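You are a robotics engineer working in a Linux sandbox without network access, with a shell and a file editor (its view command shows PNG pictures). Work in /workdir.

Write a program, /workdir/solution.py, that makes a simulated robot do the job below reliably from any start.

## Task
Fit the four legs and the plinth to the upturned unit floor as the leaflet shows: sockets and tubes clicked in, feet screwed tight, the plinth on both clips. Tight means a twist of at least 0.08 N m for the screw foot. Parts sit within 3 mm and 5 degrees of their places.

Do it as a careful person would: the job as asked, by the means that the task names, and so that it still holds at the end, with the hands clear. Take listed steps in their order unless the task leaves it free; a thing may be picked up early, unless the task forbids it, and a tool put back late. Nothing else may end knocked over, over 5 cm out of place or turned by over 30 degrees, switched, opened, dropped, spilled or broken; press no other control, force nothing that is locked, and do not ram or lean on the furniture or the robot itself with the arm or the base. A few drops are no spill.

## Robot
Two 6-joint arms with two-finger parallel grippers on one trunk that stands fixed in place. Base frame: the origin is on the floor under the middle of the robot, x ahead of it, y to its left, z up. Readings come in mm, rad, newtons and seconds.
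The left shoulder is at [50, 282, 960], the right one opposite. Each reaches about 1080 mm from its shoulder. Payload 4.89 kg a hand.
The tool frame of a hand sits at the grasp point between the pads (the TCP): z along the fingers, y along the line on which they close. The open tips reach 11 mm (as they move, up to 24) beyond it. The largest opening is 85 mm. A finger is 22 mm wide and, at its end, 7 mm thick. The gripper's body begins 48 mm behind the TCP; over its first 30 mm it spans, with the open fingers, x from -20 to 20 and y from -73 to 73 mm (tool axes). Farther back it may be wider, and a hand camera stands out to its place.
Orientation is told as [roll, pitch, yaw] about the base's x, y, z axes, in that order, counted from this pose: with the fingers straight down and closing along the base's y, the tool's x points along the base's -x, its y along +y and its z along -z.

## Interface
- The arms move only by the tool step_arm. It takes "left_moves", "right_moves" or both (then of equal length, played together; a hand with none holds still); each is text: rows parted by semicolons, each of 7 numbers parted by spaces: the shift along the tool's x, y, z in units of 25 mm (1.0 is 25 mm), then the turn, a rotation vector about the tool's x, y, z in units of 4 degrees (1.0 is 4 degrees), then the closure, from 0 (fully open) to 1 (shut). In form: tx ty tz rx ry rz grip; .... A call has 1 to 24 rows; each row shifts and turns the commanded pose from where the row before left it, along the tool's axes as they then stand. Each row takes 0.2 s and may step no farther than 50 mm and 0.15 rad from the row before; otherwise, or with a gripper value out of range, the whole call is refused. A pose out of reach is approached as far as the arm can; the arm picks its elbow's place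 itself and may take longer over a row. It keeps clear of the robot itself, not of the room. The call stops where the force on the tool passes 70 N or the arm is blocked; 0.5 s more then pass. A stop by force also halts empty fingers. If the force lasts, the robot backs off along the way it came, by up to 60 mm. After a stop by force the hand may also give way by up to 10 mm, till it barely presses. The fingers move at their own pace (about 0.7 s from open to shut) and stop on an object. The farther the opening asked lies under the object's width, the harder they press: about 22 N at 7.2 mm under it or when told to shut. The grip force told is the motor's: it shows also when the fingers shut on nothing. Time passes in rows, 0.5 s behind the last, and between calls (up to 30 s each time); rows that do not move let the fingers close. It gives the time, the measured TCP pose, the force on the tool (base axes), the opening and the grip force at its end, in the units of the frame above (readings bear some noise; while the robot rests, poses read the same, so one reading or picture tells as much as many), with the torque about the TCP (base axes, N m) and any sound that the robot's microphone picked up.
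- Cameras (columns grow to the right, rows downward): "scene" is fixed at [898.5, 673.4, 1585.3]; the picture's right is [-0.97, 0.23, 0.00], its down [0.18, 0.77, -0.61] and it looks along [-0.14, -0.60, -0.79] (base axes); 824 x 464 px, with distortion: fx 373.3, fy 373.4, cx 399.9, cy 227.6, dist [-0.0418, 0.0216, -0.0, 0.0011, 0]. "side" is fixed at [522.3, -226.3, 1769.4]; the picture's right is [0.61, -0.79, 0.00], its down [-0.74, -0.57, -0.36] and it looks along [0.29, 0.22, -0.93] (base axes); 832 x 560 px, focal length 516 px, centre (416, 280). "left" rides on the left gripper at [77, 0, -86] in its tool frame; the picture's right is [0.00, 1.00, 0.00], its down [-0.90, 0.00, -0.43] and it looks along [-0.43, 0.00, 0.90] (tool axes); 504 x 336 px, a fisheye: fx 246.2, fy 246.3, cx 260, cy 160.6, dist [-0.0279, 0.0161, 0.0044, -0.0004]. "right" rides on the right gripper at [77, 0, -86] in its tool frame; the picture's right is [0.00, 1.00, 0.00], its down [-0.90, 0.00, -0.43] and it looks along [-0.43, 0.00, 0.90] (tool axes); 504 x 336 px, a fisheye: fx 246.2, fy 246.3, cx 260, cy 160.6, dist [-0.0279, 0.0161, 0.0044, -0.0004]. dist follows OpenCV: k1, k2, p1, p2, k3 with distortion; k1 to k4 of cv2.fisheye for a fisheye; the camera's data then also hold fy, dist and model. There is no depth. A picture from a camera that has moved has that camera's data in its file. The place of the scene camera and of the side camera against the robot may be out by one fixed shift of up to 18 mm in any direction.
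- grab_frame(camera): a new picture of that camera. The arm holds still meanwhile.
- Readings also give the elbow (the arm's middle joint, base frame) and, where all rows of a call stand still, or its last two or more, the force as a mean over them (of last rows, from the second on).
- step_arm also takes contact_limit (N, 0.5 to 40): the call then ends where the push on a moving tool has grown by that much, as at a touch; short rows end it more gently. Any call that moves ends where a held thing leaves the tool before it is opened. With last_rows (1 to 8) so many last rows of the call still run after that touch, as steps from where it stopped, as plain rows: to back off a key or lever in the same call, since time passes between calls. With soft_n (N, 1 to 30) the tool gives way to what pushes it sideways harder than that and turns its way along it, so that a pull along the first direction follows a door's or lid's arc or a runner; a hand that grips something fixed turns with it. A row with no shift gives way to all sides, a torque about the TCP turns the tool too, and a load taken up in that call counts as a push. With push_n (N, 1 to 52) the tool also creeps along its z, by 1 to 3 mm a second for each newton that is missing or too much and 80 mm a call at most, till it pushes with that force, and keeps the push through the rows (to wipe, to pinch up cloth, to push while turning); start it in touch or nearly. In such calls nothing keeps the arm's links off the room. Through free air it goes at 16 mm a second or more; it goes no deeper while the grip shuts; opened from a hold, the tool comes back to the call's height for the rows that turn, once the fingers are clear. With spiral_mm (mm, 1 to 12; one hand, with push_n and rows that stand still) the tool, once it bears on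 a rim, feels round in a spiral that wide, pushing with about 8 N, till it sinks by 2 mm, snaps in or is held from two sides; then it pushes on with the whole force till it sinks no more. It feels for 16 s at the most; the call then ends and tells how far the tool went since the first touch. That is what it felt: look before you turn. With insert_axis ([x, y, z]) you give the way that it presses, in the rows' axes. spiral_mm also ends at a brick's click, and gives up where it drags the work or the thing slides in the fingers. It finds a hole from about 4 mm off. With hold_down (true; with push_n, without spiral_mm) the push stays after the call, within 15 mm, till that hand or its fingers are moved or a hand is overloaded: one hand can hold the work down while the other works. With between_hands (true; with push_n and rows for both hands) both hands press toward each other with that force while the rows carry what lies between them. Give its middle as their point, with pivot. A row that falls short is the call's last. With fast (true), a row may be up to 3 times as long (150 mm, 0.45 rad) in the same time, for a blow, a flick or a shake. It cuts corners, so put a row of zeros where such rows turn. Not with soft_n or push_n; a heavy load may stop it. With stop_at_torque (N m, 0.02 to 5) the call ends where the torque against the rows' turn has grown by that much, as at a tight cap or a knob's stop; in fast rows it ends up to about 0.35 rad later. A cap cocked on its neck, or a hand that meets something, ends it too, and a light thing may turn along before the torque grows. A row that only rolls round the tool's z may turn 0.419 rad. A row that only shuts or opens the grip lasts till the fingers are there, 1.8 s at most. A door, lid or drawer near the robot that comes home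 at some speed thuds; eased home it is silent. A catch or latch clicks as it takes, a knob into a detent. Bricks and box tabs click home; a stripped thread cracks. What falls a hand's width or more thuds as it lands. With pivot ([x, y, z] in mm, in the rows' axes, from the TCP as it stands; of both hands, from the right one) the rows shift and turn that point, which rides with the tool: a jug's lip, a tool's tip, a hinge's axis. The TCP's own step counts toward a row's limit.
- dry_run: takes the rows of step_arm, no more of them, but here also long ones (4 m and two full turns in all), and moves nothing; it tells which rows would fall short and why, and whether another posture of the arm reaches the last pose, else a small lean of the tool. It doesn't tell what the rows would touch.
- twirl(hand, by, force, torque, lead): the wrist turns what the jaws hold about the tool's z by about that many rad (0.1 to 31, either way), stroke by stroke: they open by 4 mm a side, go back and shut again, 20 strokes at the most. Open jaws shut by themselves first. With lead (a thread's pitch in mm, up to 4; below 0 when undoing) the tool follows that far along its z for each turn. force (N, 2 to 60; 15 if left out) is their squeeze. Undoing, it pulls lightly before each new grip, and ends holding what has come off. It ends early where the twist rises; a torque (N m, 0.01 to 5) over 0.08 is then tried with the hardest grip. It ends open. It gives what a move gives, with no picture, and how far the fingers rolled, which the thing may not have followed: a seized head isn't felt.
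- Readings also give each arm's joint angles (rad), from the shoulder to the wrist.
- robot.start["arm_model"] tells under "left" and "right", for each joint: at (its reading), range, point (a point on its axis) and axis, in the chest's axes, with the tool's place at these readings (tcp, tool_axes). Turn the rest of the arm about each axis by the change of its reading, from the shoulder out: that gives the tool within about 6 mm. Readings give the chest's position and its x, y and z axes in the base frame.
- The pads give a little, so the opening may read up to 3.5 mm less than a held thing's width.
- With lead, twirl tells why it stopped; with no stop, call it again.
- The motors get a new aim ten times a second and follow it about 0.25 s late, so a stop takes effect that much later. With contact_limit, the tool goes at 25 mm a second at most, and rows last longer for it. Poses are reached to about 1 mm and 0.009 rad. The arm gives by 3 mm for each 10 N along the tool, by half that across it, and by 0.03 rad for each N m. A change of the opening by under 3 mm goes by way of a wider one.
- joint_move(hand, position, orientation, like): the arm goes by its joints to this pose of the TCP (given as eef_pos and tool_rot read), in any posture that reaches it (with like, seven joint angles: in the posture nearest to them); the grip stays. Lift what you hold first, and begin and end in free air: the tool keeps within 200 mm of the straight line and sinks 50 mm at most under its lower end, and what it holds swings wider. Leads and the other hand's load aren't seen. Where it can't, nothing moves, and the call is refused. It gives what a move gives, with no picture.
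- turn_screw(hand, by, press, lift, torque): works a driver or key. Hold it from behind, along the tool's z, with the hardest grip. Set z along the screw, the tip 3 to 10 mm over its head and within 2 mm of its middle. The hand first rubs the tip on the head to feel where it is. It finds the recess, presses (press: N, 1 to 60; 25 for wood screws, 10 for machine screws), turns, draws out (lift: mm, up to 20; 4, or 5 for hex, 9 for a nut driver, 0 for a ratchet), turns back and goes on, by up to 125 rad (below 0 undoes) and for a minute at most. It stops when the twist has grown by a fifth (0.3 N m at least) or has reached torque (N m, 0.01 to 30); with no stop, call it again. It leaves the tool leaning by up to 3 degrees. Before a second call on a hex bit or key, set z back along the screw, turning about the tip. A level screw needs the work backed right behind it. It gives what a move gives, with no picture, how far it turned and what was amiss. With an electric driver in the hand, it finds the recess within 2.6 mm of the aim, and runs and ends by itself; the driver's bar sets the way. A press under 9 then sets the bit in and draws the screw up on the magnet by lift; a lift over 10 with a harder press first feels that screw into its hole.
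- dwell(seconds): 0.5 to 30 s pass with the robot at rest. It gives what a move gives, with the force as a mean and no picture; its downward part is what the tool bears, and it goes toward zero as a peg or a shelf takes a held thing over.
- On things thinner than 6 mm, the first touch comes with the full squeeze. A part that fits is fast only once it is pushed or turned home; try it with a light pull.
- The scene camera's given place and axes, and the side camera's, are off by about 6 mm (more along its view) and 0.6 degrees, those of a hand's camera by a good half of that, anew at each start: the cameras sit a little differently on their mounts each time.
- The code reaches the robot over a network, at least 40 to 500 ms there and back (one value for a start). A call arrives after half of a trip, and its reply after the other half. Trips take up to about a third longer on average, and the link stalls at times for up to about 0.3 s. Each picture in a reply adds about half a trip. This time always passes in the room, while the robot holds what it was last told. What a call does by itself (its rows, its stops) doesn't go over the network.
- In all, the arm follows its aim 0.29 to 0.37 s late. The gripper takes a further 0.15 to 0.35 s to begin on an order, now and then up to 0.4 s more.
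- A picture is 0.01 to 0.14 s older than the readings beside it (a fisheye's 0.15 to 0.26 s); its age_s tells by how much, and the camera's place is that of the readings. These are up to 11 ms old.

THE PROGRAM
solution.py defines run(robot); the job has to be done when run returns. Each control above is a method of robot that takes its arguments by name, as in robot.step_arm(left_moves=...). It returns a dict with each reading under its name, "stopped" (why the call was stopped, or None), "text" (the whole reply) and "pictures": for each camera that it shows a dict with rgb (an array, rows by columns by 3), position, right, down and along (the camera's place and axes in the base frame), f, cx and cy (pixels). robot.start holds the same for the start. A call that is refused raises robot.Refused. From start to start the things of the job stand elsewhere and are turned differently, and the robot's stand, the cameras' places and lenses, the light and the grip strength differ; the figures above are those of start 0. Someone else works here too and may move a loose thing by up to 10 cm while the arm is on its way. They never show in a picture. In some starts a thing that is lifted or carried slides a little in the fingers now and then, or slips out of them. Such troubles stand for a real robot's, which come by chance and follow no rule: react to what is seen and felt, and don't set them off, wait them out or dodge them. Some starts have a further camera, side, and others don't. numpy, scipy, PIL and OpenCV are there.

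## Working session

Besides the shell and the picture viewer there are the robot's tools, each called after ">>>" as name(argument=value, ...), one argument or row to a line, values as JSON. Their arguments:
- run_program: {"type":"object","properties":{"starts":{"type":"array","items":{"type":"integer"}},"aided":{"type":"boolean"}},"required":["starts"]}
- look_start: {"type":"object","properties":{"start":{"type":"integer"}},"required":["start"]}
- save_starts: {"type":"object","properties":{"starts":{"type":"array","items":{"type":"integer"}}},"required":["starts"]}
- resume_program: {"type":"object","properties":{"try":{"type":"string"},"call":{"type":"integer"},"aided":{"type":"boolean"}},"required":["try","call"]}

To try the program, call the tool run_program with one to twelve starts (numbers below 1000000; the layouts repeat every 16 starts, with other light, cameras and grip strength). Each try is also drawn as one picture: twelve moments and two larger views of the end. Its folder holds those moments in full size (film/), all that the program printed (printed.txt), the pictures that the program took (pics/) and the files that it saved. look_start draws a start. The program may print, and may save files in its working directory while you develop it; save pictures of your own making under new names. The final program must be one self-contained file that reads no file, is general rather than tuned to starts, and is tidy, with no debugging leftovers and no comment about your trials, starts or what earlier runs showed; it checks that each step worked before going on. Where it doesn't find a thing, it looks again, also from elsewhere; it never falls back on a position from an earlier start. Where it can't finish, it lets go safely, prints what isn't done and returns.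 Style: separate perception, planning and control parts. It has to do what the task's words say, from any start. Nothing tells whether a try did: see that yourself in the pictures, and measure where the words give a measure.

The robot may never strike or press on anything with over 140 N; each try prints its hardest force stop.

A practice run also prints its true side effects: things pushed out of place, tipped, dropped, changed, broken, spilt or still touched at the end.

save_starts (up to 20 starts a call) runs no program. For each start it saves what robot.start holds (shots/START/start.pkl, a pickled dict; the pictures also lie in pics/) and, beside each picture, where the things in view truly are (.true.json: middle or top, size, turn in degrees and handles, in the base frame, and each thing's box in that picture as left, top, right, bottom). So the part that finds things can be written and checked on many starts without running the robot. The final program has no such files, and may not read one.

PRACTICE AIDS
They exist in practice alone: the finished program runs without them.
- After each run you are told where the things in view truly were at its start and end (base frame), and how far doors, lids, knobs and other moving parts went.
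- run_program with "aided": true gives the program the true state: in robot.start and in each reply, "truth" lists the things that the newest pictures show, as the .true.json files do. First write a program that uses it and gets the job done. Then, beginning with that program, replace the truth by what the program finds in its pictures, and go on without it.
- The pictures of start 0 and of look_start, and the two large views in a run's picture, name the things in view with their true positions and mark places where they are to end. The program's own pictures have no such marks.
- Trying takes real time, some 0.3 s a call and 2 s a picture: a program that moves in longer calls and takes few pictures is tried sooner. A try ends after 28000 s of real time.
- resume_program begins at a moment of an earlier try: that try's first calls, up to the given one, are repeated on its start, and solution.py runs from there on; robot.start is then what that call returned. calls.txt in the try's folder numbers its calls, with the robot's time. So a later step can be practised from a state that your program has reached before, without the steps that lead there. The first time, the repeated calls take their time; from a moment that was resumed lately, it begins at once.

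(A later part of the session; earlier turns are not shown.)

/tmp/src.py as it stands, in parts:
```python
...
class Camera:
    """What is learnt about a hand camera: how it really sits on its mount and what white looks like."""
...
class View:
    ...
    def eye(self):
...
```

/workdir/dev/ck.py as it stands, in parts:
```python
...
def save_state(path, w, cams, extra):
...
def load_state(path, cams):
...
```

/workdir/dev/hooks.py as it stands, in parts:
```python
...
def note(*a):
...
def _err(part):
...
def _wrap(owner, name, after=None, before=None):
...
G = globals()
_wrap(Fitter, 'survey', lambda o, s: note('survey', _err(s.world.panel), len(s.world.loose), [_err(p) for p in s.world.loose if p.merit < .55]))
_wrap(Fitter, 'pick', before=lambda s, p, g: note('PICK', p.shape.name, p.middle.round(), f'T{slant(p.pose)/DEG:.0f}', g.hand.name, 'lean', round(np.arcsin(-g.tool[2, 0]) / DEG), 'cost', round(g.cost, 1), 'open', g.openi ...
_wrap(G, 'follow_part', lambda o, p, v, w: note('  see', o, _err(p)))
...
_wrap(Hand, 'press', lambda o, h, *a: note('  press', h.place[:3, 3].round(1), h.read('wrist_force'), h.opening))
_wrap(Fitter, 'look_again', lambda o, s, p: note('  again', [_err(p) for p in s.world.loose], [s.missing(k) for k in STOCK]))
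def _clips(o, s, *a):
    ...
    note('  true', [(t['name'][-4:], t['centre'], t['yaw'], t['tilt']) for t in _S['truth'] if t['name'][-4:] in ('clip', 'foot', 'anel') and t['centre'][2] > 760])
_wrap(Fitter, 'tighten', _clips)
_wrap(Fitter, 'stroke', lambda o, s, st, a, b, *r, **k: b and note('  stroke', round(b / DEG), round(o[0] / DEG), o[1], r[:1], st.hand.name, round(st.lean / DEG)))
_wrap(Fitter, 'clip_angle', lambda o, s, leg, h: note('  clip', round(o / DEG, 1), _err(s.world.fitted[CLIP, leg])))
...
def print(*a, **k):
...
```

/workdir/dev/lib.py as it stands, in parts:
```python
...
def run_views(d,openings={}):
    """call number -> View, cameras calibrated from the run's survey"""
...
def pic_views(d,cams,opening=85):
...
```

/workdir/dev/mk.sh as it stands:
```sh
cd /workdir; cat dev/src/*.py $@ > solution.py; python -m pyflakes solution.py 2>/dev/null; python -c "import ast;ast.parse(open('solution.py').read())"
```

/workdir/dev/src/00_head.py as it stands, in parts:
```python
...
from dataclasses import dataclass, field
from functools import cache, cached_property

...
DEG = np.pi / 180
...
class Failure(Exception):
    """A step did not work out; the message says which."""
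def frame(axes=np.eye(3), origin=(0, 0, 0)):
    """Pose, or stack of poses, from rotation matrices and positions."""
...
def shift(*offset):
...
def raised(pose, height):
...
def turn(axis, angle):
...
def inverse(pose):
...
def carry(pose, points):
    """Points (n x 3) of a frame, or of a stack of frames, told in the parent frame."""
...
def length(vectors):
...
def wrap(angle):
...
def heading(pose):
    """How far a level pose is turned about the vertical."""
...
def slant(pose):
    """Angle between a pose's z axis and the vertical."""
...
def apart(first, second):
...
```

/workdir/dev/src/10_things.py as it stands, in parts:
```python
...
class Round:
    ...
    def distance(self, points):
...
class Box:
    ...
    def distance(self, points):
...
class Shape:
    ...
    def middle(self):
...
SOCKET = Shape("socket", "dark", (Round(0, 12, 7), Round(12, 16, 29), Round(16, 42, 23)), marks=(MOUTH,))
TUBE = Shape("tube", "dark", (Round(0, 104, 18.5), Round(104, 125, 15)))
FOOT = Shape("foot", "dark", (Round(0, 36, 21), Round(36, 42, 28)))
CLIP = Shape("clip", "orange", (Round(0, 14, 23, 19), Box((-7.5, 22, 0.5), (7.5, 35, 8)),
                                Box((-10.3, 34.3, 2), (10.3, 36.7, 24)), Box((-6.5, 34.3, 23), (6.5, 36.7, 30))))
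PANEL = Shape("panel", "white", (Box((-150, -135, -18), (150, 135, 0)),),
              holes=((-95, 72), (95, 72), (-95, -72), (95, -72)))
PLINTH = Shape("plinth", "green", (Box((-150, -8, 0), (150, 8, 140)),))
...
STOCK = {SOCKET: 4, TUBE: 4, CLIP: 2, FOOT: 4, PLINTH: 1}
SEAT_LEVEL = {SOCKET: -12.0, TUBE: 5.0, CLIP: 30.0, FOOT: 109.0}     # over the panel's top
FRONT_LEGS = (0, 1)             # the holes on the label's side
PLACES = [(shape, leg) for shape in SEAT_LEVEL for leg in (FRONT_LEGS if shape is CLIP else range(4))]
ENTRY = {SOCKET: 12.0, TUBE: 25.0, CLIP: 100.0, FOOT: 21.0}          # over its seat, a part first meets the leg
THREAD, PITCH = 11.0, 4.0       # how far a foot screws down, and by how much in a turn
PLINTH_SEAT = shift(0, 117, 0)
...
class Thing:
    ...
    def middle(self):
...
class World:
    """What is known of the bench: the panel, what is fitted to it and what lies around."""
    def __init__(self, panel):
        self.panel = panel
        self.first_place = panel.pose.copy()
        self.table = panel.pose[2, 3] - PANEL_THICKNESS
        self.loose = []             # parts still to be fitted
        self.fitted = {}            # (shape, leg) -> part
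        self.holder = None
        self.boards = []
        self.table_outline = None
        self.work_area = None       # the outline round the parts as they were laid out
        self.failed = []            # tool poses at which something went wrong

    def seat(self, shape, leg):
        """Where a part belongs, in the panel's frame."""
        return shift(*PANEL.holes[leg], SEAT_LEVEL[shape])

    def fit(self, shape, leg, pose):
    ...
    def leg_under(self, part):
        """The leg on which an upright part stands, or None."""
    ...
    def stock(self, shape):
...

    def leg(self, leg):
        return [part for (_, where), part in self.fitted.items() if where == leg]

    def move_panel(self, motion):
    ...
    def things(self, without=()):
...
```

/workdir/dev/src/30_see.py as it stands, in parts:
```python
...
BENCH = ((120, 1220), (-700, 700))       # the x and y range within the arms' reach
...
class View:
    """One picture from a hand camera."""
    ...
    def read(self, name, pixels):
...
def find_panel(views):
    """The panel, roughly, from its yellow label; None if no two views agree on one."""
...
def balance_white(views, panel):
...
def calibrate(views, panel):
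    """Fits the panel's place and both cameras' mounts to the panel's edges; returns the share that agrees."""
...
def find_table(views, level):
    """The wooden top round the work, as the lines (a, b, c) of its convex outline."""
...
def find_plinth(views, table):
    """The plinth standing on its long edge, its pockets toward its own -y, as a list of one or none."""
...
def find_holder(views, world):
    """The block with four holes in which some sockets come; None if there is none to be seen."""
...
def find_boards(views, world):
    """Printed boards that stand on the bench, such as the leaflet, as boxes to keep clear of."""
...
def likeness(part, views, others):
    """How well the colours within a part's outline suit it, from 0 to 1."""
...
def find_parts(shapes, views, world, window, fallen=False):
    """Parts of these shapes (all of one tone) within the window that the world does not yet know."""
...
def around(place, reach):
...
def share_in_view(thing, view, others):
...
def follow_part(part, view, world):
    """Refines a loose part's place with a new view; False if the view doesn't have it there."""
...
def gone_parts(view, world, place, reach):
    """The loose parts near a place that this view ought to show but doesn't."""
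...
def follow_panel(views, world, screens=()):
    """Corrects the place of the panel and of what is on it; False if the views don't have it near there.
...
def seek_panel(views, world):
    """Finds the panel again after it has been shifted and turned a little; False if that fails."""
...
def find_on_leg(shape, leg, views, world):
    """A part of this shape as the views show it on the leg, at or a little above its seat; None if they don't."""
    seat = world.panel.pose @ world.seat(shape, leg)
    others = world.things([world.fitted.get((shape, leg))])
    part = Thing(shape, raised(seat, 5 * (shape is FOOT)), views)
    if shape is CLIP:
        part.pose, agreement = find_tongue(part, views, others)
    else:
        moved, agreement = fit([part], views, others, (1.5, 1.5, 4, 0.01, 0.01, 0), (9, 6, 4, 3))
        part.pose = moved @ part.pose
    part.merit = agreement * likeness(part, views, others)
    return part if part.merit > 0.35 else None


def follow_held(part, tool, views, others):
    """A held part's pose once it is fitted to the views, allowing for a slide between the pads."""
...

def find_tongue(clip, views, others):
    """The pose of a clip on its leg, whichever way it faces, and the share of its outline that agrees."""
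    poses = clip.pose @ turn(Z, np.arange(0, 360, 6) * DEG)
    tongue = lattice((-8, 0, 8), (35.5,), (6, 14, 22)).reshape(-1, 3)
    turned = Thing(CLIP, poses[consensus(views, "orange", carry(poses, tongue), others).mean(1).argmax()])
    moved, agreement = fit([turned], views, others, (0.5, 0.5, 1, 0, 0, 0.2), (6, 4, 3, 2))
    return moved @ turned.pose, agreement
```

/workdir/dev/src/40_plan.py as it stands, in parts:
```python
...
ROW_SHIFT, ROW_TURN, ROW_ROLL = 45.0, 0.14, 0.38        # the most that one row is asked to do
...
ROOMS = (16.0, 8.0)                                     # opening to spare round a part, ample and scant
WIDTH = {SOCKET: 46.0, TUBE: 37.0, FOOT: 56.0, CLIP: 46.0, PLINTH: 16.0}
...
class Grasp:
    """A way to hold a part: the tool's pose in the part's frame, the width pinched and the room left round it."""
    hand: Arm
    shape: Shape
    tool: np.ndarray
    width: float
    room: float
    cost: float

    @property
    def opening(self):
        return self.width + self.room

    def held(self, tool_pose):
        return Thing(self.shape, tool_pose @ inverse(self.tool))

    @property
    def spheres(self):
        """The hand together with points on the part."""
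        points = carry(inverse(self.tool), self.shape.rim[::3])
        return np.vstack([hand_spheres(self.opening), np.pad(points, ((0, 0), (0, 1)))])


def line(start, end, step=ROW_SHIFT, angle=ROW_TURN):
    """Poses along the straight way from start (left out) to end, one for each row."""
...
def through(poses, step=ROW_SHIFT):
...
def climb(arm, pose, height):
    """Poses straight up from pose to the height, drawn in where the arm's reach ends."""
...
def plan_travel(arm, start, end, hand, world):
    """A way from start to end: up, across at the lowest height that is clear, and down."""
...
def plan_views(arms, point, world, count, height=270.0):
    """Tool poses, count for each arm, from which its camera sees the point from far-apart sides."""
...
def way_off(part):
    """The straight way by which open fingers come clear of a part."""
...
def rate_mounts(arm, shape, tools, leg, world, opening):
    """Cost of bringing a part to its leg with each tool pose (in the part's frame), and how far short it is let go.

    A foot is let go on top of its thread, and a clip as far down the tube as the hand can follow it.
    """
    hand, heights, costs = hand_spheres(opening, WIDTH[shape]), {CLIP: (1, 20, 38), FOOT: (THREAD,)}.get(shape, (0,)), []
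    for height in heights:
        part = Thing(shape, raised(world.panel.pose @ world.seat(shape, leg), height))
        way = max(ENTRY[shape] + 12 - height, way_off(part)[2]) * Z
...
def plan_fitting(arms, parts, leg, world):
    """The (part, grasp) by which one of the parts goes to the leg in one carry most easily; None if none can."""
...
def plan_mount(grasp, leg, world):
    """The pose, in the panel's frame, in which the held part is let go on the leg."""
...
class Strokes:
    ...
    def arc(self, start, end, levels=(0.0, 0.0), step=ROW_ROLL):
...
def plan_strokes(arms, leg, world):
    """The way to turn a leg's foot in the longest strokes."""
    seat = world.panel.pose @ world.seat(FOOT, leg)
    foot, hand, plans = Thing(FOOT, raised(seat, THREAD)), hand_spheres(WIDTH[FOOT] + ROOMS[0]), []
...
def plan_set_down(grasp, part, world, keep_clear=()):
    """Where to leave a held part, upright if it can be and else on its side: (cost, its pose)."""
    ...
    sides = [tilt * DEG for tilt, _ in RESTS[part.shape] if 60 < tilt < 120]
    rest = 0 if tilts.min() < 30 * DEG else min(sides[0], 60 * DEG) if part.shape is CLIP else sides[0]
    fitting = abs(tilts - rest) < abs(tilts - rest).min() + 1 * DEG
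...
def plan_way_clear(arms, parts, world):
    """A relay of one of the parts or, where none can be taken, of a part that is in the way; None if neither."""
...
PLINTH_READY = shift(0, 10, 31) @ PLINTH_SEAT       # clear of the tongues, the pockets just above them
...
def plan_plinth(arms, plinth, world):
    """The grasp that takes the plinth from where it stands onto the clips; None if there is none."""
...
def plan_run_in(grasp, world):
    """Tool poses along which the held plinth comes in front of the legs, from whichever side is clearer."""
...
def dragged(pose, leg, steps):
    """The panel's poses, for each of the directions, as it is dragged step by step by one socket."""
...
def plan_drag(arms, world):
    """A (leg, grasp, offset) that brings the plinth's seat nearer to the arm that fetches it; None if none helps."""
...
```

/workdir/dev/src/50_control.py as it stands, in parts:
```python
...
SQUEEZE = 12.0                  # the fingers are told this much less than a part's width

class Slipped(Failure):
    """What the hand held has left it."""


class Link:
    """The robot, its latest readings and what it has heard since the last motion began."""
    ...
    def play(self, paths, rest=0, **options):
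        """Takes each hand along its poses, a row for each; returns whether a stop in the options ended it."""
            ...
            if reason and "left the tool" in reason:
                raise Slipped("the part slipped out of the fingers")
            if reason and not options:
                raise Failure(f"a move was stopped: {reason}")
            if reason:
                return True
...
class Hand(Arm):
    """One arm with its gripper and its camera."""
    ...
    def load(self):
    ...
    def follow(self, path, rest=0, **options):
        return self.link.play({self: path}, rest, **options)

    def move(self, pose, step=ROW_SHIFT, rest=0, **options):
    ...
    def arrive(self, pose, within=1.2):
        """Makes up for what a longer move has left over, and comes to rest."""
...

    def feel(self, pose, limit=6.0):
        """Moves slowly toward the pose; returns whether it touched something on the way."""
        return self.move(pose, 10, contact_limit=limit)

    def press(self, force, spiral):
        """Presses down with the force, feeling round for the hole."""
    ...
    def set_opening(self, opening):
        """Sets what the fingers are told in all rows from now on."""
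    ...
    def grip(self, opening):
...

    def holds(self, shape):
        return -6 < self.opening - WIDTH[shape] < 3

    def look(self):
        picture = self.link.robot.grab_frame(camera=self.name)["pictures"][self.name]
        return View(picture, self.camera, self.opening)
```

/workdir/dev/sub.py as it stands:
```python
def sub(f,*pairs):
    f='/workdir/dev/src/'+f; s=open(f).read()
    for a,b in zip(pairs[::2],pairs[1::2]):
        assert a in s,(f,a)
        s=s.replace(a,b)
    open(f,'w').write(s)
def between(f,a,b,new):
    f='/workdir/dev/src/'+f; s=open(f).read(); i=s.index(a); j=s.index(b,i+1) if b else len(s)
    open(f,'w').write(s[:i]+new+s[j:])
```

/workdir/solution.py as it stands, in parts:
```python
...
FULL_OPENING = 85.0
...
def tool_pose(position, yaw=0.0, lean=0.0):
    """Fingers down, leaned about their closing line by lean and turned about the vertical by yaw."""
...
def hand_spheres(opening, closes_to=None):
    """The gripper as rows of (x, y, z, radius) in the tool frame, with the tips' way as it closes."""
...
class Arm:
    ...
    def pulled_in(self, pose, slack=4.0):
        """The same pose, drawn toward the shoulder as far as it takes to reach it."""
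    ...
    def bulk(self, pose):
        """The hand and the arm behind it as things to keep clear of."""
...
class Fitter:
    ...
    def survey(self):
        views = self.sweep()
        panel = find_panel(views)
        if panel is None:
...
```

```bash
cd /workdir; cp -r dev/src /tmp/src_bak; cat > /tmp/e.py <<'E'
exec(open('/workdir/dev/sub.py').read())
sub('00_head.py','from functools import cache, cached_property','from functools import cache, cached_property, partial')
sub('10_things.py','''    def leg(self, leg):''','''    def seated(self, shape, leg):
        """Where a part belongs, in the base frame."""
        return self.panel.pose @ self.seat(shape, leg)

    def leg(self, leg):''',
'''        return shift(*PANEL.holes[leg], SEAT_LEVEL[shape])''','''        return PLINTH_SEAT if shape is PLINTH else shift(*PANEL.holes[leg], SEAT_LEVEL[shape])''',
'''        self.fitted = {}            # (shape, leg) -> part''','''        self.fitted = {}            # (shape, leg) -> part; the plinth's leg is None''')
sub('40_plan.py','world.panel.pose @ world.seat(shape, leg)','world.seated(shape, leg)','world.panel.pose @ world.seat(FOOT, leg)','world.seated(FOOT, leg)',
'''    rest = 0 if tilts.min() < 30 * DEG else''','''    topples = (5 if part.shape is TUBE else 30) * DEG
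    rest = 0 if tilts.min() < topples else''',
'''    room: float
    cost: float
''','''    room: float
    cost: float
    source: np.ndarray = None       # where the part was taken from
    tries: int = 0                  # how often fitting it has been tried in this hold
''')
sub('30_see.py','seat = world.panel.pose @ world.seat(shape, leg)','seat = world.seated(shape, leg)',
'''def find_tongue(''','''def follow_plinth(plinth, views, others, pivot=None):
    """The pose of the plinth near the legs once it is fitted to the views; None if they don't have it there."""
    spread = (5, 5, 5, 0.02, 0.02, 0.03) if pivot is None else (5, 0.3, 5, 0.002, 0.05, 0.002)
    moved, agreement = fit([plinth], views, others, spread, (12, 8, 4, 3, 2), pivot)
    return moved @ plinth.pose if agreement > 0.4 else None


def find_tongue(''')
sub('50_control.py','''            if reason and not options:
                raise Failure(f"a move was stopped: {reason}")
''','''            if any(sound in self.heard for sound in MISHAPS):
                raise Failure(f"heard a {self.heard}")
            if reason and not options:
                raise Failure(f"a move was stopped: {reason}")
''','''                raise Slipped("the part slipped''','''                raise Failure("the part slipped''',
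'''

class Slipped(Failure):
    """What the hand held has left it."""
''','''MISHAPS = ("pop", "thud", "crack")
''',
'''        return self.link.play({self: path}, rest, **options)
''','''        stopped = self.link.play({self: path}, rest, **options)
        if self.grasp and not self.holds(self.grasp.width):
            raise Failure(f"the {self.grasp.shape.name} is no longer between the fingers")
        return stopped
''',
'''    def feel(self, pose, limit=6.0):
        """Moves slowly toward the pose; returns whether it touched something on the way."""
        return self.move(pose, 10, contact_limit=limit)
''','''    def feel(self, pose, limit=6.0, step=10.0):
        """Moves slowly toward the pose; returns whether it touched something on the way."""
        return self.move(pose, step, contact_limit=limit)

    def rise(self, height, step=15.0, **options):
        return self.follow(through(climb(self, self.place, self.place[2, 3] + height), step), **options)
''',
'''    def holds(self, shape):
        return -6 < self.opening - WIDTH[shape] < 3

    def look(self):''','''    def holds(self, width):
        return -7 < self.opening - width < 4

    def close_on(self, shape, width):
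        self.grip(width - SQUEEZE)
        if not self.holds(width):
            raise Failure(f"the fingers did not close on a {shape.name}")

    def look(self, screens=()):''','return View(picture, self.camera, self.opening)','return View(picture, self.camera, self.opening, screens)')
E
python /tmp/e.py; cat > dev/src/60_job.py <<'E'


SWEEP_HEIGHT = 1090.0
# Stations of the left hand as (x, y, yaw, lean); the right hand mirrors them.
SWEEP = ((330, 300, 0, 0), (560, 180, 0, 0), (730, 430, 0, 0), (870, 220, 0, 14), (860, 400, -90, 0),
         (600, 200, -90, 0), (400, 500, -60, 0))
OVER_PARTS = 175.0              # at this height over the table the fingers clear all loose parts
TIGHT = 0.08                    # N m
FACING = 2.5 * DEG              # a clip this near to outward takes the plinth
MOST_TRIES = 10                 # of any one step


class Scout:
    """Takes the hands about, and keeps the world up to date with their cameras."""

    def __init__(self, robot):
        self.link = Link(robot)
        self.hands = [Hand(name, self.link) for name in ("left", "right")]
        self.active = self.hands[0]
        self.world = None
        self.searches = 0
        for hand in self.hands:
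            self.other(hand).partner = hand.bulk(hand.parking)

    # ---- getting about

    def other(self, hand):
        return self.hands[hand is self.hands[0]]

    @property
    def carrier(self):
        return next((hand for hand in self.hands if hand.grasp), None)

    def park(self, hand):
        if apart(hand.place, hand.parking) > 30:
            hand.partner = self.other(hand).bulk(self.other(hand).place)
            hand.follow(plan_travel(hand, hand.place, hand.parking, hand_spheres(FULL_OPENING), self.world))
        hand.partner = self.other(hand).bulk(self.other(hand).parking)

    def travel(self, hand, goal, exact=True):
        """Takes a hand to the goal, the other arm out of the way unless it holds something."""
        other = self.other(hand)
        if other.grasp is None:
            self.park(other)
        self.active = hand
        hand.partner = other.bulk(other.place) + [other.load] if other.grasp else other.bulk(other.parking)
        spheres = hand.grasp.spheres if hand.grasp else hand_spheres(FULL_OPENING * (1 - hand.closure))
        hand.follow(plan_travel(hand, hand.place, goal, spheres, self.world), rest=0 if exact else 3)
        if exact:
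            hand.arrive(goal)

    def look_at(self, point, count, hands=None, height=270.0):
        """Pictures of a point from several sides, count from each hand; a hand with a load looks alone."""
        if hands is None:
            hands = [self.carrier] if self.carrier else [self.active, self.other(self.active)]
        views = []
        for hand, pose in plan_views(hands, point, self.world, count + 2 * bool(hands[0].grasp), height):
            if not hand.grasp:
                hand.set_opening(FULL_OPENING)
            self.travel(hand, pose, exact=False)
            views.append(hand.look([hand.load] if hand.grasp else []))
        if not views:
            raise Failure("no camera can be brought to see the place")
        return views

    def sweep(self, aside=0.0):
        """Pictures of the whole bench from above."""
        views = []
        for hand in self.hands:
            hand.set_opening(FULL_OPENING)
        self.link.play({hand: through([hand.place] + climb(hand, hand.place, SWEEP_HEIGHT)) for hand in self.hands})
        for x, y, yaw, lean in SWEEP:
            goals = [tool_pose((x - aside, (y + aside) * hand.side, SWEEP_HEIGHT), yaw * DEG * hand.side, lean * DEG)
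                     for hand in self.hands]
            self.link.play({hand: line(hand.place, goal) for hand, goal in zip(self.hands, goals)}, rest=3)
            views += [hand.look() for hand in self.hands]
        return views

    # ---- finding things

    def survey(self):
        views = self.sweep(aside=70 * (self.searches % 2))
        self.searches += 1
        panel = find_panel(views)
        if panel is None:
            raise Failure("the panel is not to be seen")
        balance_white(views, panel)
        self.world = World(panel)
        views += self.look_at(panel.pose[:3, 3], 3, height=340)
        if calibrate(views, panel) < 0.6:
            raise Failure("the panel's edges cannot be made out")
        world = self.world = World(panel)
        world.table_outline = find_table(views, world.table)
        world.loose += find_plinth(views, world.table)
        world.boards = find_boards(views, world)
        self.add_parts(views, BENCH, fallen=False)
        world.holder = find_holder(views, world)
        laid_out = [carry(panel.pose, PANEL.rim)] + [part.middle[None] for part in world.loose if part.shape is not PLINTH]
        world.work_area = ConvexHull(np.vstack(laid_out)[:, :2]).equations

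    def missing(self, shape):
        known = self.world.loose + list(self.world.fitted.values()) + [hand.grasp for hand in self.hands if hand.grasp]
        return STOCK[shape] - sum(part.shape is shape for part in known)

    def add_parts(self, views, window, fallen=True):
        if self.missing(PLINTH):
            self.world.loose += find_plinth(views, self.world.table)
        for shapes in ((SOCKET, TUBE, FOOT), (CLIP,)):
            shapes = [shape for shape in shapes if self.missing(shape) > 0]
            for part in find_parts(shapes, views, self.world, window, fallen) if shapes else ():
                if self.missing(part.shape) > 0:
                    self.world.loose.append(part)

    def search(self):
        """Looks over the whole bench for missing parts, each time from other places."""
        for hand in (self.active, self.other(self.active)):
            self.park(hand)
        views = self.sweep(aside=(0, 70, 35)[self.searches % 3])
        self.searches += 1
        self.add_parts(views, BENCH)

    def look_again(self, place):
        """Finds anew the loose parts round a place, and those that have gone from there."""
        world = self.world
        views = self.look_at(np.array([*place[:2], world.table + 30]), 3)
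        gone = [part for view in views for part in gone_parts(view, world, place, 350)]
        world.loose = [part for part in world.loose if length((part.middle - place)[:2]) > 130 and gone.count(part) < 2
                       or part.shape is PLINTH and part not in gone and part.distance(place[None])[0] > 60]
        self.add_parts(views, around(place, 220))

    def check_panel(self):
        """Finds the panel anew, and with it which parts are on each leg; returns the views."""
        world = self.world
        views = self.look_at(world.panel.pose[:3, 3], 3, height=310)
        if not follow_panel(views, world) and not seek_panel(views, world):
            raise Failure("the panel is not to be seen where it was")
        for leg in range(4):
            self.check_leg(leg, views)
        return views

    def check_leg(self, leg, views):
        """Forgets the parts that have come off a leg, and notes a missing one that has dropped onto it."""
        world = self.world
        world.loose = [part for part in world.loose if world.leg_under(part) != leg]
        stack = [shape for shape in (SOCKET, TUBE, FOOT) if (shape, leg) in world.fitted]
        while stack and not find_on_leg(stack[-1], leg, views, world):
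            del world.fitted[stack.pop(), leg]
        if (CLIP, leg) in world.fitted and (TUBE not in stack or not find_on_leg(CLIP, leg, views, world)):
            del world.fitted[CLIP, leg]
        for shape in ((SOCKET,), (TUBE,), (CLIP, FOOT), (CLIP,))[len(stack)]:
            wanted = (shape, leg) in PLACES and (shape, leg) not in world.fitted and self.missing(shape) > 0
            if wanted and (part := find_on_leg(shape, leg, views, world)):
                if shape in (CLIP, FOOT):
                    world.fitted[shape, leg] = part
                else:
                    world.loose.append(part)


class Fitter(Scout):
    """Does the job step by step, and checks each step."""

    def __init__(self, robot):
        super().__init__(robot)
        self.tight, self.faced = set(), set()
        self.drags_left, self.inspected = 3, False

    # ---- taking a part and letting it go

    def confirm(self, hand, part):
        view = hand.look()
        if not follow_part(part, view, self.world) or gone_parts(view, self.world, part.middle, 120):
            raise Failure(f"things round the {part.shape.name} are no longer as they were")

    def reach_for(self, part, grasp):
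        """Comes down to a part, checking its place on the way, and closes on it."""
        hand = grasp.hand

        def outside():
            return frame(origin=way_off(part)) @ part.pose @ grasp.tool

        hand.set_opening(grasp.opening)
        descent = climb(hand, outside(), self.world.table + OVER_PARTS)[::-1]
        self.travel(hand, descent[0])
        self.confirm(hand, part)
        if len(descent) > 1:
            hand.follow(through(descent, 20))
            hand.arrive(outside())
            self.confirm(hand, part)
        hand.arrive(outside())
        if hand.feel(part.pose @ grasp.tool):
            raise Failure(f"the fingers met something on their way to the {part.shape.name}")
        hand.arrive(part.pose @ grasp.tool)
        self.confirm(hand, part)
        hand.close_on(part.shape, grasp.width)

    def take(self, part, grasp):
        self.reach_for(part, grasp)
        self.world.loose.remove(part)
        grasp.hand.grasp, grasp.source = grasp, part.pose

    def lift(self, hand):
        if hand.rise(length(way_off(hand.load)), 10, contact_limit=20):
            raise Failure(f"the {hand.grasp.shape.name} does not come free")

    def see_load(self, hand, view):
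        """Corrects the grasp for how the part really sits between the fingers."""
        hand.grasp.tool = inverse(follow_held(hand.load, hand.place, [view], self.world.things())) @ hand.place

    def let_go(self, hand):
        grasp, part = hand.grasp, hand.load
        hand.grasp = None
        hand.grip(grasp.opening)
        hand.rise(max(part.top - hand.place[2, 3] + 40, 40), rest=3)

    def set_down(self, hand, pose=None):
        """Leaves the held part on the table: at the pose, else at a free place, else where it came from."""
        grasp = hand.grasp
        if pose is None and grasp.shape is not PLINTH:
            pose = plan_set_down(grasp, hand.load, self.world)[1]
        pose = grasp.source if pose is None else pose
        self.travel(hand, hand.pulled_in(raised(pose, 45) @ grasp.tool))
        self.see_load(hand, hand.look())
        if hand.feel(raised(pose, 7) @ grasp.tool) and apart(hand.load.pose, pose) > 20:
            raise Failure(f"the place for the {grasp.shape.name} is not free")
        hand.feel(raised(pose, -3) @ grasp.tool, 2.0, 1.2)
        self.world.loose.append(hand.load)
        self.let_go(hand)
        self.look_again(pose[:3, 3])

    # ---- the legs

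    def bring(self, hand, leg):
        """Takes the held part to just over its leg; returns where it is to be let go, in the panel's frame."""
        grasp, world = hand.grasp, self.world
        target = plan_mount(grasp, leg, world)
        mouth = shift(0, 0, SEAT_LEVEL[grasp.shape] + ENTRY[grasp.shape] - target[2, 3]) @ target
        self.travel(hand, hand.pulled_in(raised(world.panel.pose @ mouth, 22) @ grasp.tool))
        view = hand.look()
        if not follow_panel([view], world, [hand.load]):
            raise Failure("the panel is not where it was")
        self.see_load(hand, view)
        if hand.feel(raised(world.panel.pose @ mouth, 6) @ grasp.tool):
            hand.rise(4)
        return target

    def click_in(self, hand, goal):
        """Presses a socket or a tube home. One that isn't heard to click has to hold a light pull."""
        hand.press(25, 5)
        if "snap" not in self.link.heard:
            if hand.place[2, 3] - goal[2, 3] > 6 or not hand.feel(raised(hand.place, 9), 2.5, 1.0):
                raise Failure(f"the {hand.grasp.shape.name} did not click in")
        hand.feel(frame(goal[:3, :3], (*goal[:2, 3], hand.place[2, 3])), 4.0, 1.5)

    def slide_on(self, hand, goal):
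        """Lowers a clip or a foot over the tube, feeling for its way if it doesn't go down at once."""
        hand.feel(goal)
        if hand.place[2, 3] - goal[2, 3] > 4:
            hand.press(6, 4)
        if hand.place[2, 3] - goal[2, 3] > 5:
            raise Failure(f"the {hand.grasp.shape.name} did not go down to its place")

    def mount(self, hand, leg, target):
        shape, world = hand.grasp.shape, self.world
        goal = world.panel.pose @ target @ hand.grasp.tool
        (self.click_in if shape in (SOCKET, TUBE) else self.slide_on)(hand, goal)
        world.fit(shape, leg, target if shape is FOOT else world.seat(shape, leg) @ turn(Z, heading(target)))
        self.tight.discard(leg)
        self.faced.discard(leg)
        self.let_go(hand)
        part = world.fitted[shape, leg]
        view, others = hand.look(), world.things([part])
        if share_in_view(part, view, others) > 0.4 and likeness(part, [view], others) < 0.3:
            raise Failure(f"the {shape.name} is not to be seen on its leg")

    def fit_part(self, shape, leg):
        world, hand = self.world, self.carrier
        if hand is None:
            standing = [part for part in world.stock(shape) if world.leg_under(part) == leg]
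            plan = plan_fitting(self.hands, standing or world.stock(shape), leg, world)
            if plan is None:
                return self.clear_way(standing or world.stock(shape))
            self.take(*plan)
            hand = self.carrier
            if standing:
                spin = heading(inverse(world.panel.pose) @ hand.load.pose)
                return self.mount(hand, leg, world.seat(shape, leg) @ turn(Z, spin))
            self.lift(hand)
        hand.grasp.tries += 1
        self.mount(hand, leg, self.bring(hand, leg))

    def clear_way(self, parts):
        """Moves a part that cannot be fitted from where it lies, or one that is in its way."""
        plan = plan_way_clear(self.hands, parts, self.world)
        if plan is None:
            self.look_again(parts[0].middle)
            raise Failure(f"a {parts[0].shape.name} is out of reach")
        part, grasp, pose = plan
        self.take(part, grasp)
        self.lift(grasp.hand)
        self.set_down(grasp.hand, pose)

    def draw_panel_near(self):
        """Slides the panel a little by a socket, where the arm could not reach the plinth's seat otherwise."""
        world = self.world
        plan = plan_drag(self.hands, world) if world.stock(PLINTH) else None
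        self.drags_left = self.drags_left - 1 if plan else 0
        if plan:
            leg, grasp, offset = plan
            hand = grasp.hand
            self.reach_for(copy.copy(world.fitted[SOCKET, leg]), grasp)
            start = hand.place
            hand.feel(frame(origin=offset) @ start, 20, 4)
            way = (hand.place - start)[:3, 3] * (1, 1, 0)
            world.move_panel(dragged(world.panel.pose, leg, [way / 10] * 10)[-1] @ inverse(world.panel.pose))
            hand.grip(grasp.opening)
            hand.rise(60)
            views = self.look_at(world.panel.pose[:3, 3], 3, height=310)
            if not seek_panel(views, world):
                raise Failure("the panel is not to be seen where it was")

    # ---- the feet

    def take_foot(self, strokes, level):
        """Comes down round a foot, and closes on it across the first stroke's grip to set the leg upright."""
        hand, yaw = strokes.hand, strokes.first - 85 * DEG
        hand.set_opening(WIDTH[FOOT] + ROOMS[0])
        self.travel(hand, strokes.at(yaw, level + 32))
        if hand.feel(strokes.at(yaw, level)):
            raise Failure("the fingers met something on their way to a foot")
        self.stroke(strokes, yaw, 0, level)

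    def stroke(self, strokes, start, angle, level=0.0, step=ROW_ROLL, **options):
        """Closes on the foot at the yaw start, turns it clockwise and opens; returns how far, and if it was stopped."""
        hand, stopped = strokes.hand, False
        hand.follow(strokes.arc(strokes.yaw, start, (level, level)))
        hand.arrive(strokes.at(start, level), 0.8)
        hand.close_on(FOOT, WIDTH[FOOT])
        if angle:
            levels = level, max(level - PITCH * angle / (2 * np.pi) - 0.5, 0)
            stopped = hand.follow(strokes.arc(start, start - angle, levels, step), **options)
        turned = start - strokes.yaw
        hand.grip(WIDTH[FOOT] + ROOMS[0])
        return turned, stopped

    def tighten(self, leg):
        """Screws a foot down till it holds the twist asked for on two grips running."""
        world = self.world
        strokes = plan_strokes(self.hands, leg, world)
        level = float(np.clip(world.fitted[FOOT, leg].pose[2, 3] - strokes.seat[2, 3], 0, THREAD))
        self.take_foot(strokes, level)
        turns, holds = 0.0, 0
        while holds < 2:
            if turns > 6:
                raise Failure("a foot turns without coming tight")
            start, angle, step = strokes.first, strokes.first - strokes.last, ROW_ROLL
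            if holds:
                start, angle, step = max(strokes.first - 105 * DEG, strokes.last + 35 * DEG), 35 * DEG, 0.07
            turned, stopped = self.stroke(strokes, start, angle, level, step, stop_at_torque=TIGHT + 0.005)
            turns += turned / (2 * np.pi) + 0.05 * stopped
            level = max(level - PITCH * turned / (2 * np.pi), 0)
            holds = holds + 1 if stopped and level < 2.5 else 0
            world.fit(FOOT, leg, raised(world.seat(FOOT, leg), level))
            if holds == 1:
                self.stroke(strokes, strokes.first, 20 * DEG, step=0.1)
        world.fit(FOOT, leg, world.seat(FOOT, leg))
        self.tight.add(leg)
        strokes.hand.rise(40, 20)

    def clip_angle(self, leg, hand):
        """How far clockwise a leg has to turn for its clip to face outward; a little below zero if it is past."""
        world, clip = self.world, self.world.fitted[CLIP, leg]
        views = self.look_at(carry(clip.pose, np.array([[0, 40, 24.0]]))[0], 3, [hand], 215)
        clip.pose, agreement = find_tongue(clip, views, world.things([clip]))
        if agreement < 0.4:
            raise Failure("a clip is not to be seen on its leg")
        return (heading(inverse(world.panel.pose) @ clip.pose) + FACING) % (2 * np.pi) - FACING

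    def face_clip(self, leg):
        """Turns a whole leg on by its tight foot, which takes the clip along, toward where the tongue points outward."""
        strokes, clip = plan_strokes(self.hands, leg, self.world), self.world.fitted[CLIP, leg]
        angle = self.clip_angle(leg, strokes.hand)
        if angle < FACING:
            return self.faced.add(leg)
        angle -= 0.5 * DEG if angle < 20 * DEG else 10 * DEG
        clip.pose = clip.pose @ turn(Z, -angle)
        self.take_foot(strokes, 0)
        while angle > 0.5 * DEG:
            part = min(angle, strokes.first - strokes.last)
            self.stroke(strokes, strokes.first, part, step=max(part / 12, 0.03))
            angle -= part
        strokes.hand.rise(40, 20)

    # ---- the plinth

    def bring_plinth(self, hand):
        """Takes the held plinth in front of the legs, where the other hand's camera checks how it hangs."""
        world, grasp, other = self.world, hand.grasp, self.other(hand)
        if apart(hand.load.pose, world.panel.pose @ PLINTH_READY) > 30:
            run_in = plan_run_in(grasp, world)
            self.travel(hand, run_in[0])
            if hand.follow(through(run_in, 20), contact_limit=6):
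                raise Failure("the plinth met something on its way to the legs")
        hand.arrive(world.panel.pose @ PLINTH_READY @ grasp.tool)
        other.partner = hand.bulk(hand.place) + [hand.load]
        views = self.look_at(carry(world.panel.pose, np.array([[0, 100, 70.0]]))[0], 3, [other])
        self.active = hand
        if not follow_panel(views, world, other.partner):
            raise Failure("the panel is not where it was")
        pose = follow_plinth(hand.load, views, world.things() + hand.bulk(hand.place), hand.place)
        if pose is None:
            raise Failure("the plinth is not to be seen in the hand")
        grasp.tool = inverse(pose) @ hand.place
        hand.arrive(world.panel.pose @ PLINTH_READY @ grasp.tool, 0.8)

    def hang_plinth(self, hand):
        """Lays the plinth against the tongues and lowers its pockets over them."""
        world = self.world

        def at(out, height):
            return world.panel.pose @ shift(0, out, height) @ PLINTH_SEAT @ hand.grasp.tool

        def offset():
            return (inverse(world.seated(PLINTH, None)) @ hand.load.pose)[:3, 3]

        hand.feel(at(-3, PLINTH_READY[2, 3]), 2.0, 1.0)
        out = float(np.clip(offset()[1] + 0.3, -2, 1))
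        hand.feel(at(out, 4), 6.0, 2.5)
        if offset()[2] > 6:
            hand.press(6, 3)
        hand.feel(at(offset()[1], -3), 4.0, 1.2)
        if offset()[2] > 3:
            raise Failure("the plinth did not go down onto the clips")
        world.fit(PLINTH, None, PLINTH_SEAT)
        self.let_go(hand)

    def fit_plinth(self):
        if self.carrier is None:
            plinth = self.world.stock(PLINTH)[0]
            grasp = plan_plinth(self.hands, plinth, self.world)
            if grasp is None:
                self.look_again(plinth.middle)
                raise Failure("the plinth is out of reach")
            self.take(plinth, grasp)
            self.lift(grasp.hand)
        self.carrier.grasp.tries += 1
        self.bring_plinth(self.carrier)
        self.hang_plinth(self.carrier)

    def inspect(self):
        """A last look at the whole; what isn't in its place is taken up again."""
        world = self.world
        views, plinth = self.check_panel(), world.fitted[PLINTH, None]
        pose = follow_plinth(plinth, views, world.things([plinth]))
        if pose is not None and apart(pose @ shift(*PLINTH.middle), shift(*plinth.middle)) < 4:
            self.inspected = True
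            return
        del world.fitted[PLINTH, None]
        world.loose += [] if pose is None else [Thing(PLINTH, pose, views)]
        raise Failure("the plinth is not in its place")

    # ---- the whole job

    def open_steps(self):
        """The steps that are still to do, in the leaflet's order: (what it is, the shape it takes, how it is done)."""
        world = self.world
        if world is None or world.work_area is None:
            yield "find the panel and the parts", None, self.survey
            return
        for shape in SEAT_LEVEL:
            legs = [leg for kind, leg in PLACES if kind is shape]
            for leg in sorted(legs, key=lambda leg: -round((world.first_place @ world.seat(shape, leg))[0, 3])):
                if (shape, leg) not in world.fitted:
                    yield f"fit the {shape.name} of leg {leg + 1}", shape, partial(self.fit_part, shape, leg)
                if shape is FOOT and leg not in self.tight:
                    yield f"tighten the foot of leg {leg + 1}", None, partial(self.tighten, leg)
                if shape is FOOT and leg in FRONT_LEGS and leg not in self.faced:
                    yield f"turn the clip of leg {leg + 1} outward", None, partial(self.face_clip, leg)
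            if shape is SOCKET and self.drags_left:
                yield "bring the panel within reach", None, self.draw_panel_near
        if (PLINTH, None) not in world.fitted:
            yield "hang the plinth on its clips", PLINTH, self.fit_plinth
        if not self.inspected:
            yield "check the finished work", None, self.inspect

    def do(self, shape, action):
        """One try at a step, once the hands and the stock are ready for it."""
        hand = self.carrier
        if hand and (hand.grasp.shape is not shape or hand.grasp.tries >= 3):
            self.set_down(hand)
        elif shape and not hand and not self.world.stock(shape):
            self.check_panel()
            self.search()
        else:
            action()

    def get_clear(self):
        """Opens the fingers unless they hold a loose part, and takes them up and away from the work."""
        hand = self.active
        if self.carrier and not self.carrier.holds(self.carrier.grasp.width):
            hand, self.carrier.grasp = self.carrier, None
        if hand.grasp and hand.grasp.shape is PLINTH:
            hand.rise(max(self.world.table + 50 - hand.load.pose[2, 3], 0), 5, contact_limit=20)
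            return
        if not hand.grasp:
            hand.grip(min(hand.opening + 16, FULL_OPENING))
        hand.rise(max(self.world.table + 230 - hand.place[2, 3], 0), contact_limit=20)

    def recover(self):
        """Finds out how things stand after a setback."""
        world, place = self.world, (self.carrier or self.active).place
        if world is None or world.work_area is None:
            return
        world.failed.append(place)
        self.get_clear()
        if self.carrier and self.carrier.grasp.shape is PLINTH:
            return
        if world.panel.distance(place[None, :3, 3] * (1, 1, 0) + world.table * Z)[0] < 60:
            self.check_panel()
        self.look_again(place[:3, 3])
        if not self.carrier and any(self.missing(shape) > 0 for shape in STOCK):
            self.check_panel()
        if not self.carrier and any(self.missing(shape) > 0 for shape in STOCK):
            self.search()

    def attempt(self, action, *arguments):
        """Does something; tells of a failure and returns whether there was none."""
        try:
            action(*arguments)
        except Failure as trouble:
            print(f"Setback: {trouble}")
            return False
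        return True

    def assemble(self):
        tries = {}
        while step := next(self.open_steps(), None):
            name, shape, action = step
            tries[name] = tries.get(name, 0) + 1
            if tries[name] > MOST_TRIES:
                break
            if not self.attempt(self.do, shape, action):
                any(self.attempt(self.recover) for _ in range(3))

    def stand_down(self):
        if self.carrier and not self.attempt(self.set_down, self.carrier):
            self.attempt(self.get_clear)
        for hand in (self.active, self.other(self.active)):
            if self.world and not hand.grasp:
                self.attempt(self.park, hand)


def run(robot):
    fitter = Fitter(robot)
    fitter.assemble()
    fitter.stand_down()
    left = [name for name, _, _ in fitter.open_steps()]
    print("Not done: " + "; ".join(left) if left else "Done: the four legs and the plinth are fitted.")
E
cat > /tmp/e.py <<'E'
s=open('/workdir/dev/hooks.py').read()
s=s.replace("_wrap(Fitter, 'pick',","_wrap(Fitter, 'reach_for',")
s=s.replace("_wrap(Fitter, 'look_again', lambda o, s, p: note('  again', [_err(p) for p in s.world.loose], [s.missing(k) for k in STOCK]))",
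"""_wrap(Scout, 'look_again', lambda o, s, p: note('  again', p.round(), [s.missing(k) for k in STOCK], [_err(q) for q in s.world.loose if length(q.middle - p) < 250 and (slant(q.pose) > .1 or q.merit < .6)]))
_wrap(Scout, 'search', lambda o, s: note('  search', [s.missing(k) for k in STOCK], [_err(q) for q in s.world.loose if slant(q.pose) > .1]))
_wrap(Scout, 'check_panel', lambda o, s: note('  checked', _err(s.world.panel), ' '.join(k.name[0] + str(l) for k, l in s.world.fitted)))
_wrap(G, 'find_on_leg', lambda o, k, l, *a: note('   onleg', k.name, l, o and (round(o.merit, 2), _err(o))))
_wrap(G, 'follow_plinth', lambda o, p, *a: note('  plinth', _err(p), '->', o is not None and _err(Thing(PLINTH, o))))
_wrap(G, 'plan_drag', lambda o, *a: o and note('DRAG', o[0], o[2]))
_wrap(G, 'seek_panel', lambda o, v, w: note('  seek', o, _err(w.panel), apart(w.panel.pose, w.first_place), heading(inverse(w.first_place) @ w.panel.pose) / DEG))
_wrap(Fitter, 'set_down', before=lambda s, h, p=None: note('SETDOWN', h.grasp.shape.name, p is not None and p[:3, 3].round()))
_wrap(Hand, 'feel', lambda o, h, p, l=6, *a: l < 5 and note('  feel', l, o, (h.place - p)[:3, 3], h.read('wrist_force')))
def _ck(s, *a):
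    if s.world is None or s.world.work_area is None or s.carrier: return
    save_state(f"ck{_S['calls']}.pkl", s.world, [h.camera for h in s.hands], {k: getattr(s, k) for k in ('tight', 'faced', 'drags_left', 'searches')} | {'active': s.active.name, 'closure': [h.closure for h in s.hands]})
_wrap(Fitter, 'do', before=lambda s, *a: (_ck(s), note('STEP', next(s.open_steps())[0])))
def _end(o, s):
    T = {(t['name'], tuple(t['centre'])): t for c in ('scene', 'side') if c in s.link.robot.start['pictures'] for t in s.link.robot.grab_frame(camera=c).get('truth') or []}
    P = [t for t in T.values() if t['name'][-5:] == 'panel']
    if not P: return
    P = shift(*P[0]['centre']) @ turn(Z, P[0]['yaw'] * DEG) @ shift(0, 0, 9); out = []
    for t in T.values():
        k = t['name'].split()[-1]; c = carry(inverse(P), np.array([t['centre']], float))[0]
        if k in ('socket', 'tube', 'foot', 'clip'):
            c[:2] -= min(PANEL.holes, key=lambda h: length(c[:2] - h)); c -= {'socket': (0, 0, 9), 'tube': (0, 0, 67.5), 'foot': (0, 0, 130), 'clip': (0, 7, 45)}[k]
        elif k == 'plinth': c -= (0, 113, 70)
        else: continue
        out.append(f"{k[0]}{c.round(1)}T{t['tilt']}" + (f"y{wrap(t['yaw'] * DEG - heading(P)) / DEG:.0f}" if k in ('clip', 'plinth') else ''))
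    note('FINAL', ' '.join(sorted(out)))
_wrap(Fitter, 'stand_down', _end)
RESUME = None
_init = Fitter.__init__
def _resume(s, robot):
    _init(s, robot)
    if RESUME and robot.start['t'] > 1:
        s.world, extra = load_state(RESUME, [h.camera for h in s.hands]); _S['calls'] = int(RESUME.split('ck')[-1][:-4])
        s.active = s.hands[extra.pop('active') == 'right']
        for h, c in zip(s.hands, extra.pop('closure')): h.closure = c
        vars(s).update(extra)
Fitter.__init__ = _resume""")
s=s.replace("_wrap(Fitter, 'survey'","_wrap(Scout, 'survey'").replace("_wrap(Fitter, 'tighten', _clips)\n","")
open('/workdir/dev/hooks.py','w').write(s)
E
python /tmp/e.py; bash dev/mk.sh dev/ck.py dev/hooks.py; grep -n "holds(" solution.py; grep -n "white" dev/src/30_see.py | head -20
```

```text
1612:        if self.grasp and not self.holds(self.grasp.width):
1648:    def holds(self, width):
1653:        if not self.holds(width):
2157:        if self.carrier and not self.carrier.holds(self.carrier.grasp.width):
11:    """What is learnt about a hand camera: how it really sits on its mount and what white looks like."""
15:        self.white = np.full(3, 200.0)
88:            colours = cv2.GaussianBlur(self.rgb.astype(np.float32), (0, 0), 0.6) / self.camera.white
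111:    "white": lambda r, g, b: ((g + b) / 2) ** 1.5,
165:            blends = other.shape.tone == thing.shape.tone != "white"
212:    return shape.tone + " edge" if span < 5 and shape.tone != "white" else shape.tone
280:def balance_white(views, panel):
284:        camera.white = camera.white * [np.nanmedian([view.sample(channel, face) for view in own]) for channel in "rgb"]
299:            edges = find_edges(view, panel, [], span, "white")
428:        boards.append(Thing(Shape("board", "white", (box,)), pose))
610:    bright, cells = np.float32(consensus(views, "white", points) > 0.6), 5 * lattice(*[np.arange(-43, 44)] * 2, [0])[:, :, 0]
```

```bash
cd /workdir; cat > /tmp/e.py <<'E'
exec(open('/workdir/dev/sub.py').read())
sub('50_control.py','''        return -7 < self.opening - width < 4
''','''        return self.opening > width - 7
''','''        if not self.holds(width):
''','''        if not self.holds(width) or self.opening > width + 4:
''')
sub('60_job.py','''        self.searches = 0
        for hand in self.hands:
            self.other(hand).partner = hand.bulk(hand.parking)
''','''        self.sweeps = 0
''',
'''    def park(self, hand):
        if apart(hand.place, hand.parking) > 30:
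            hand.partner = self.other(hand).bulk(self.other(hand).place)
            hand.follow(plan_travel(hand, hand.place, hand.parking, hand_spheres(FULL_OPENING), self.world))
        hand.partner = self.other(hand).bulk(self.other(hand).parking)
''','''    def note_partners(self):
        """Tells each arm where the other will be while it works: parked, or where it is if it has a load."""
        for hand in self.hands:
            self.other(hand).partner = hand.bulk(hand.place) + [hand.load] if hand.grasp else hand.bulk(hand.parking)

    def park(self, hand):
        if apart(hand.place, hand.parking) > 30:
            hand.partner = self.other(hand).bulk(self.other(hand).place)
            hand.follow(plan_travel(hand, hand.place, hand.parking, hand_spheres(FULL_OPENING), self.world))
        self.note_partners()
''',
'''        hand.partner = other.bulk(other.place) + [other.load] if other.grasp else other.bulk(other.parking)
''','''        self.note_partners()
''',
'''        views = []
        for hand, pose in plan_views(''','''        self.note_partners()
        views = []
        for hand, pose in plan_views(''',
'''    def sweep(self, aside=0.0):
        """Pictures of the whole bench from above."""
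        views = []
        for hand in self.hands:
''','''    def sweep(self):
        """Pictures of the whole bench from above, each time from other places."""
        views, aside = [], (0, 70, 35)[self.sweeps % 3]
        self.sweeps += 1
        for hand in (self.active, self.other(self.active)):
            if self.world:
                self.park(hand)
''',
'''        views = self.sweep(aside=70 * (self.searches % 2))
        self.searches += 1
''','''        views = self.sweep()
''',
'''        if self.missing(PLINTH):
            self.world.loose += find_plinth(views, self.world.table)
        for shapes''','''        for shapes''',
'''        """Looks over the whole bench for missing parts, each time from other places."""
        for hand in (self.active, self.other(self.active)):
            self.park(hand)
        views = self.sweep(aside=(0, 70, 35)[self.searches % 3])
        self.searches += 1
''','''        """Looks over the whole bench for missing parts."""
        views = self.sweep()
        if self.missing(PLINTH):
            self.world.loose += find_plinth(views, self.world.table)
''',
'''        world.loose = [part for part in world.loose if length((part.middle - place)[:2]) > 130 and gone.count(part) < 2
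                       or part.shape is PLINTH and part not in gone and part.distance(place[None])[0] > 60]
''','''
        def stays(part):
            if part.shape is PLINTH:
                return sum(not follow_part(part, view, world) for view in views) < 2
            return length((part.middle - place)[:2]) > 130 and gone.count(part) < 2

        world.loose = list(filter(stays, world.loose))
''',
'''        if (CLIP, leg) in world.fitted and (TUBE not in stack or not find_on_leg(CLIP, leg, views, world)):
            del world.fitted[CLIP, leg]
''','''        if (CLIP, leg) in world.fitted and FOOT not in stack and not (TUBE in stack and find_on_leg(CLIP, leg, views, world)):
            del world.fitted[CLIP, leg]
''',
'''            if hand.place[2, 3] - goal[2, 3] > 6 or not hand.feel(raised(hand.place, 9), 2.5, 1.0):
                raise Failure(f"the {hand.grasp.shape.name} did not click in")
''','''            pressed = hand.place
            hand.rise(4, 2, rest=3)
            if pressed[2, 3] - goal[2, 3] > 6 or hand.read("wrist_force")[2] > -2.5:
                raise Failure(f"the {hand.grasp.shape.name} did not click in")
            hand.move(pressed, 2)
''',
'''            self.reach_for(copy.copy(world.fitted[SOCKET, leg]), grasp)
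''','''            self.reach_for(world.fitted[SOCKET, leg], grasp)
            world.fit(SOCKET, leg, world.seat(SOCKET, leg))
''',
'''        other.partner = hand.bulk(hand.place) + [hand.load]
''','',
'''        hand = self.carrier
        if hand and (''','''        hand = self.carrier
        self.note_partners()
        if hand and (''',
'''        hand = self.active
        if self.carrier and not self.carrier.holds(self.carrier.grasp.width):
            hand, self.carrier.grasp = self.carrier, None
''','''        hand = self.carrier or self.active
        self.link.play({hand: []}, rest=3)
        if hand.grasp and not hand.holds(hand.grasp.width):
            hand.grasp = None
''')
s=open('/workdir/dev/hooks.py').read().replace("'searches'","'sweeps'"); open('/workdir/dev/hooks.py','w').write(s)
E
python /tmp/e.py; bash dev/mk.sh dev/ck.py dev/hooks.py; cat > /tmp/a.py <<'E'
exec(open('/workdir/dev/lib.py').read())
cams=[Camera(),Camera()]
w,_=load_state('/workdir/runs/013_start7/faced.pkl',cams)
V=pic_views('012_start7',dict(left=cams[0],right=cams[1])); print(len(V),[ (v.eye.round()) for v in V[:8]])
for (k,l) in list(w.fitted):
    if k in (FOOT,CLIP):
        o=find_on_leg(k,l,V[:6],w); print(k.name,l,o and (round(o.merit,2),(inverse(w.seated(k,l))@o.pose)[:3,3]))
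get,first,p=run_views('011_start7')
V=first[14:20]
w0=World(p)
for k in (SOCKET,TUBE,FOOT,CLIP): print(k.name,[find_on_leg(k,l,V,w0) for l in range(4)])
P=p.pose.copy(); w0.move_panel(P@shift(50,-40,0)@turn(Z,.3)@inverse(P)); t=time.time(); print(seek_panel(V,w0),(inverse(P)@w0.panel.pose)[:3,3],time.time()-t)
E
python /tmp/a.py
```

```text
0 []Traceback (most recent call last):
  File "/tmp/a.py", line 7, in <module>
    o=find_on_leg(k,l,V[:6],w); print(k.name,l,o and (round(o.merit,2),(inverse(w.seated(k,l))@o.pose)[:3,3]))
  File "src", line 1049, in find_on_leg
  File "src", line 643, in fit
    return _nx.concatenate(arrs, 0, dtype=dtype, casting=casting)
           ~~~~~~~~~~~~~~~^^^^^^^^^^^^^^^^^^^^^^^^^^^^^^^^^^^^^^^
ValueError: need at least one array to concatenate
```

```bash
cd /workdir; sed -i "s/012_start7/013_start7/; s/V\[:6\]/V[:12]/" /tmp/a.py; python /tmp/a.py
```

```text
32 [array([877.,  52., 994.]), array([799., -43., 952.]), array([913., 206., 967.]), array([879.,  56., 994.]), array([784., 157., 981.]), array([914., 213., 967.]), array([879.,  56., 995.]), array([783., 157., 981.])]
foot 0 (np.float64(0.78), array([ 0.2, -0.1, -1.1]))
clip 0 (np.float64(0.43), array([ 0.3, -0.2, -0.8]))
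foot 1 None
clip 1 (np.float64(0.89), array([-0. ,  0.9,  0.2]))
foot 2 None
foot 3 None
socket [None, None, None, None]
tube [None, None, None, None]
foot [None, None, None, None]
clip [None, None, None, None]
True [0. 0. 0.] 0.0915670394897461
```

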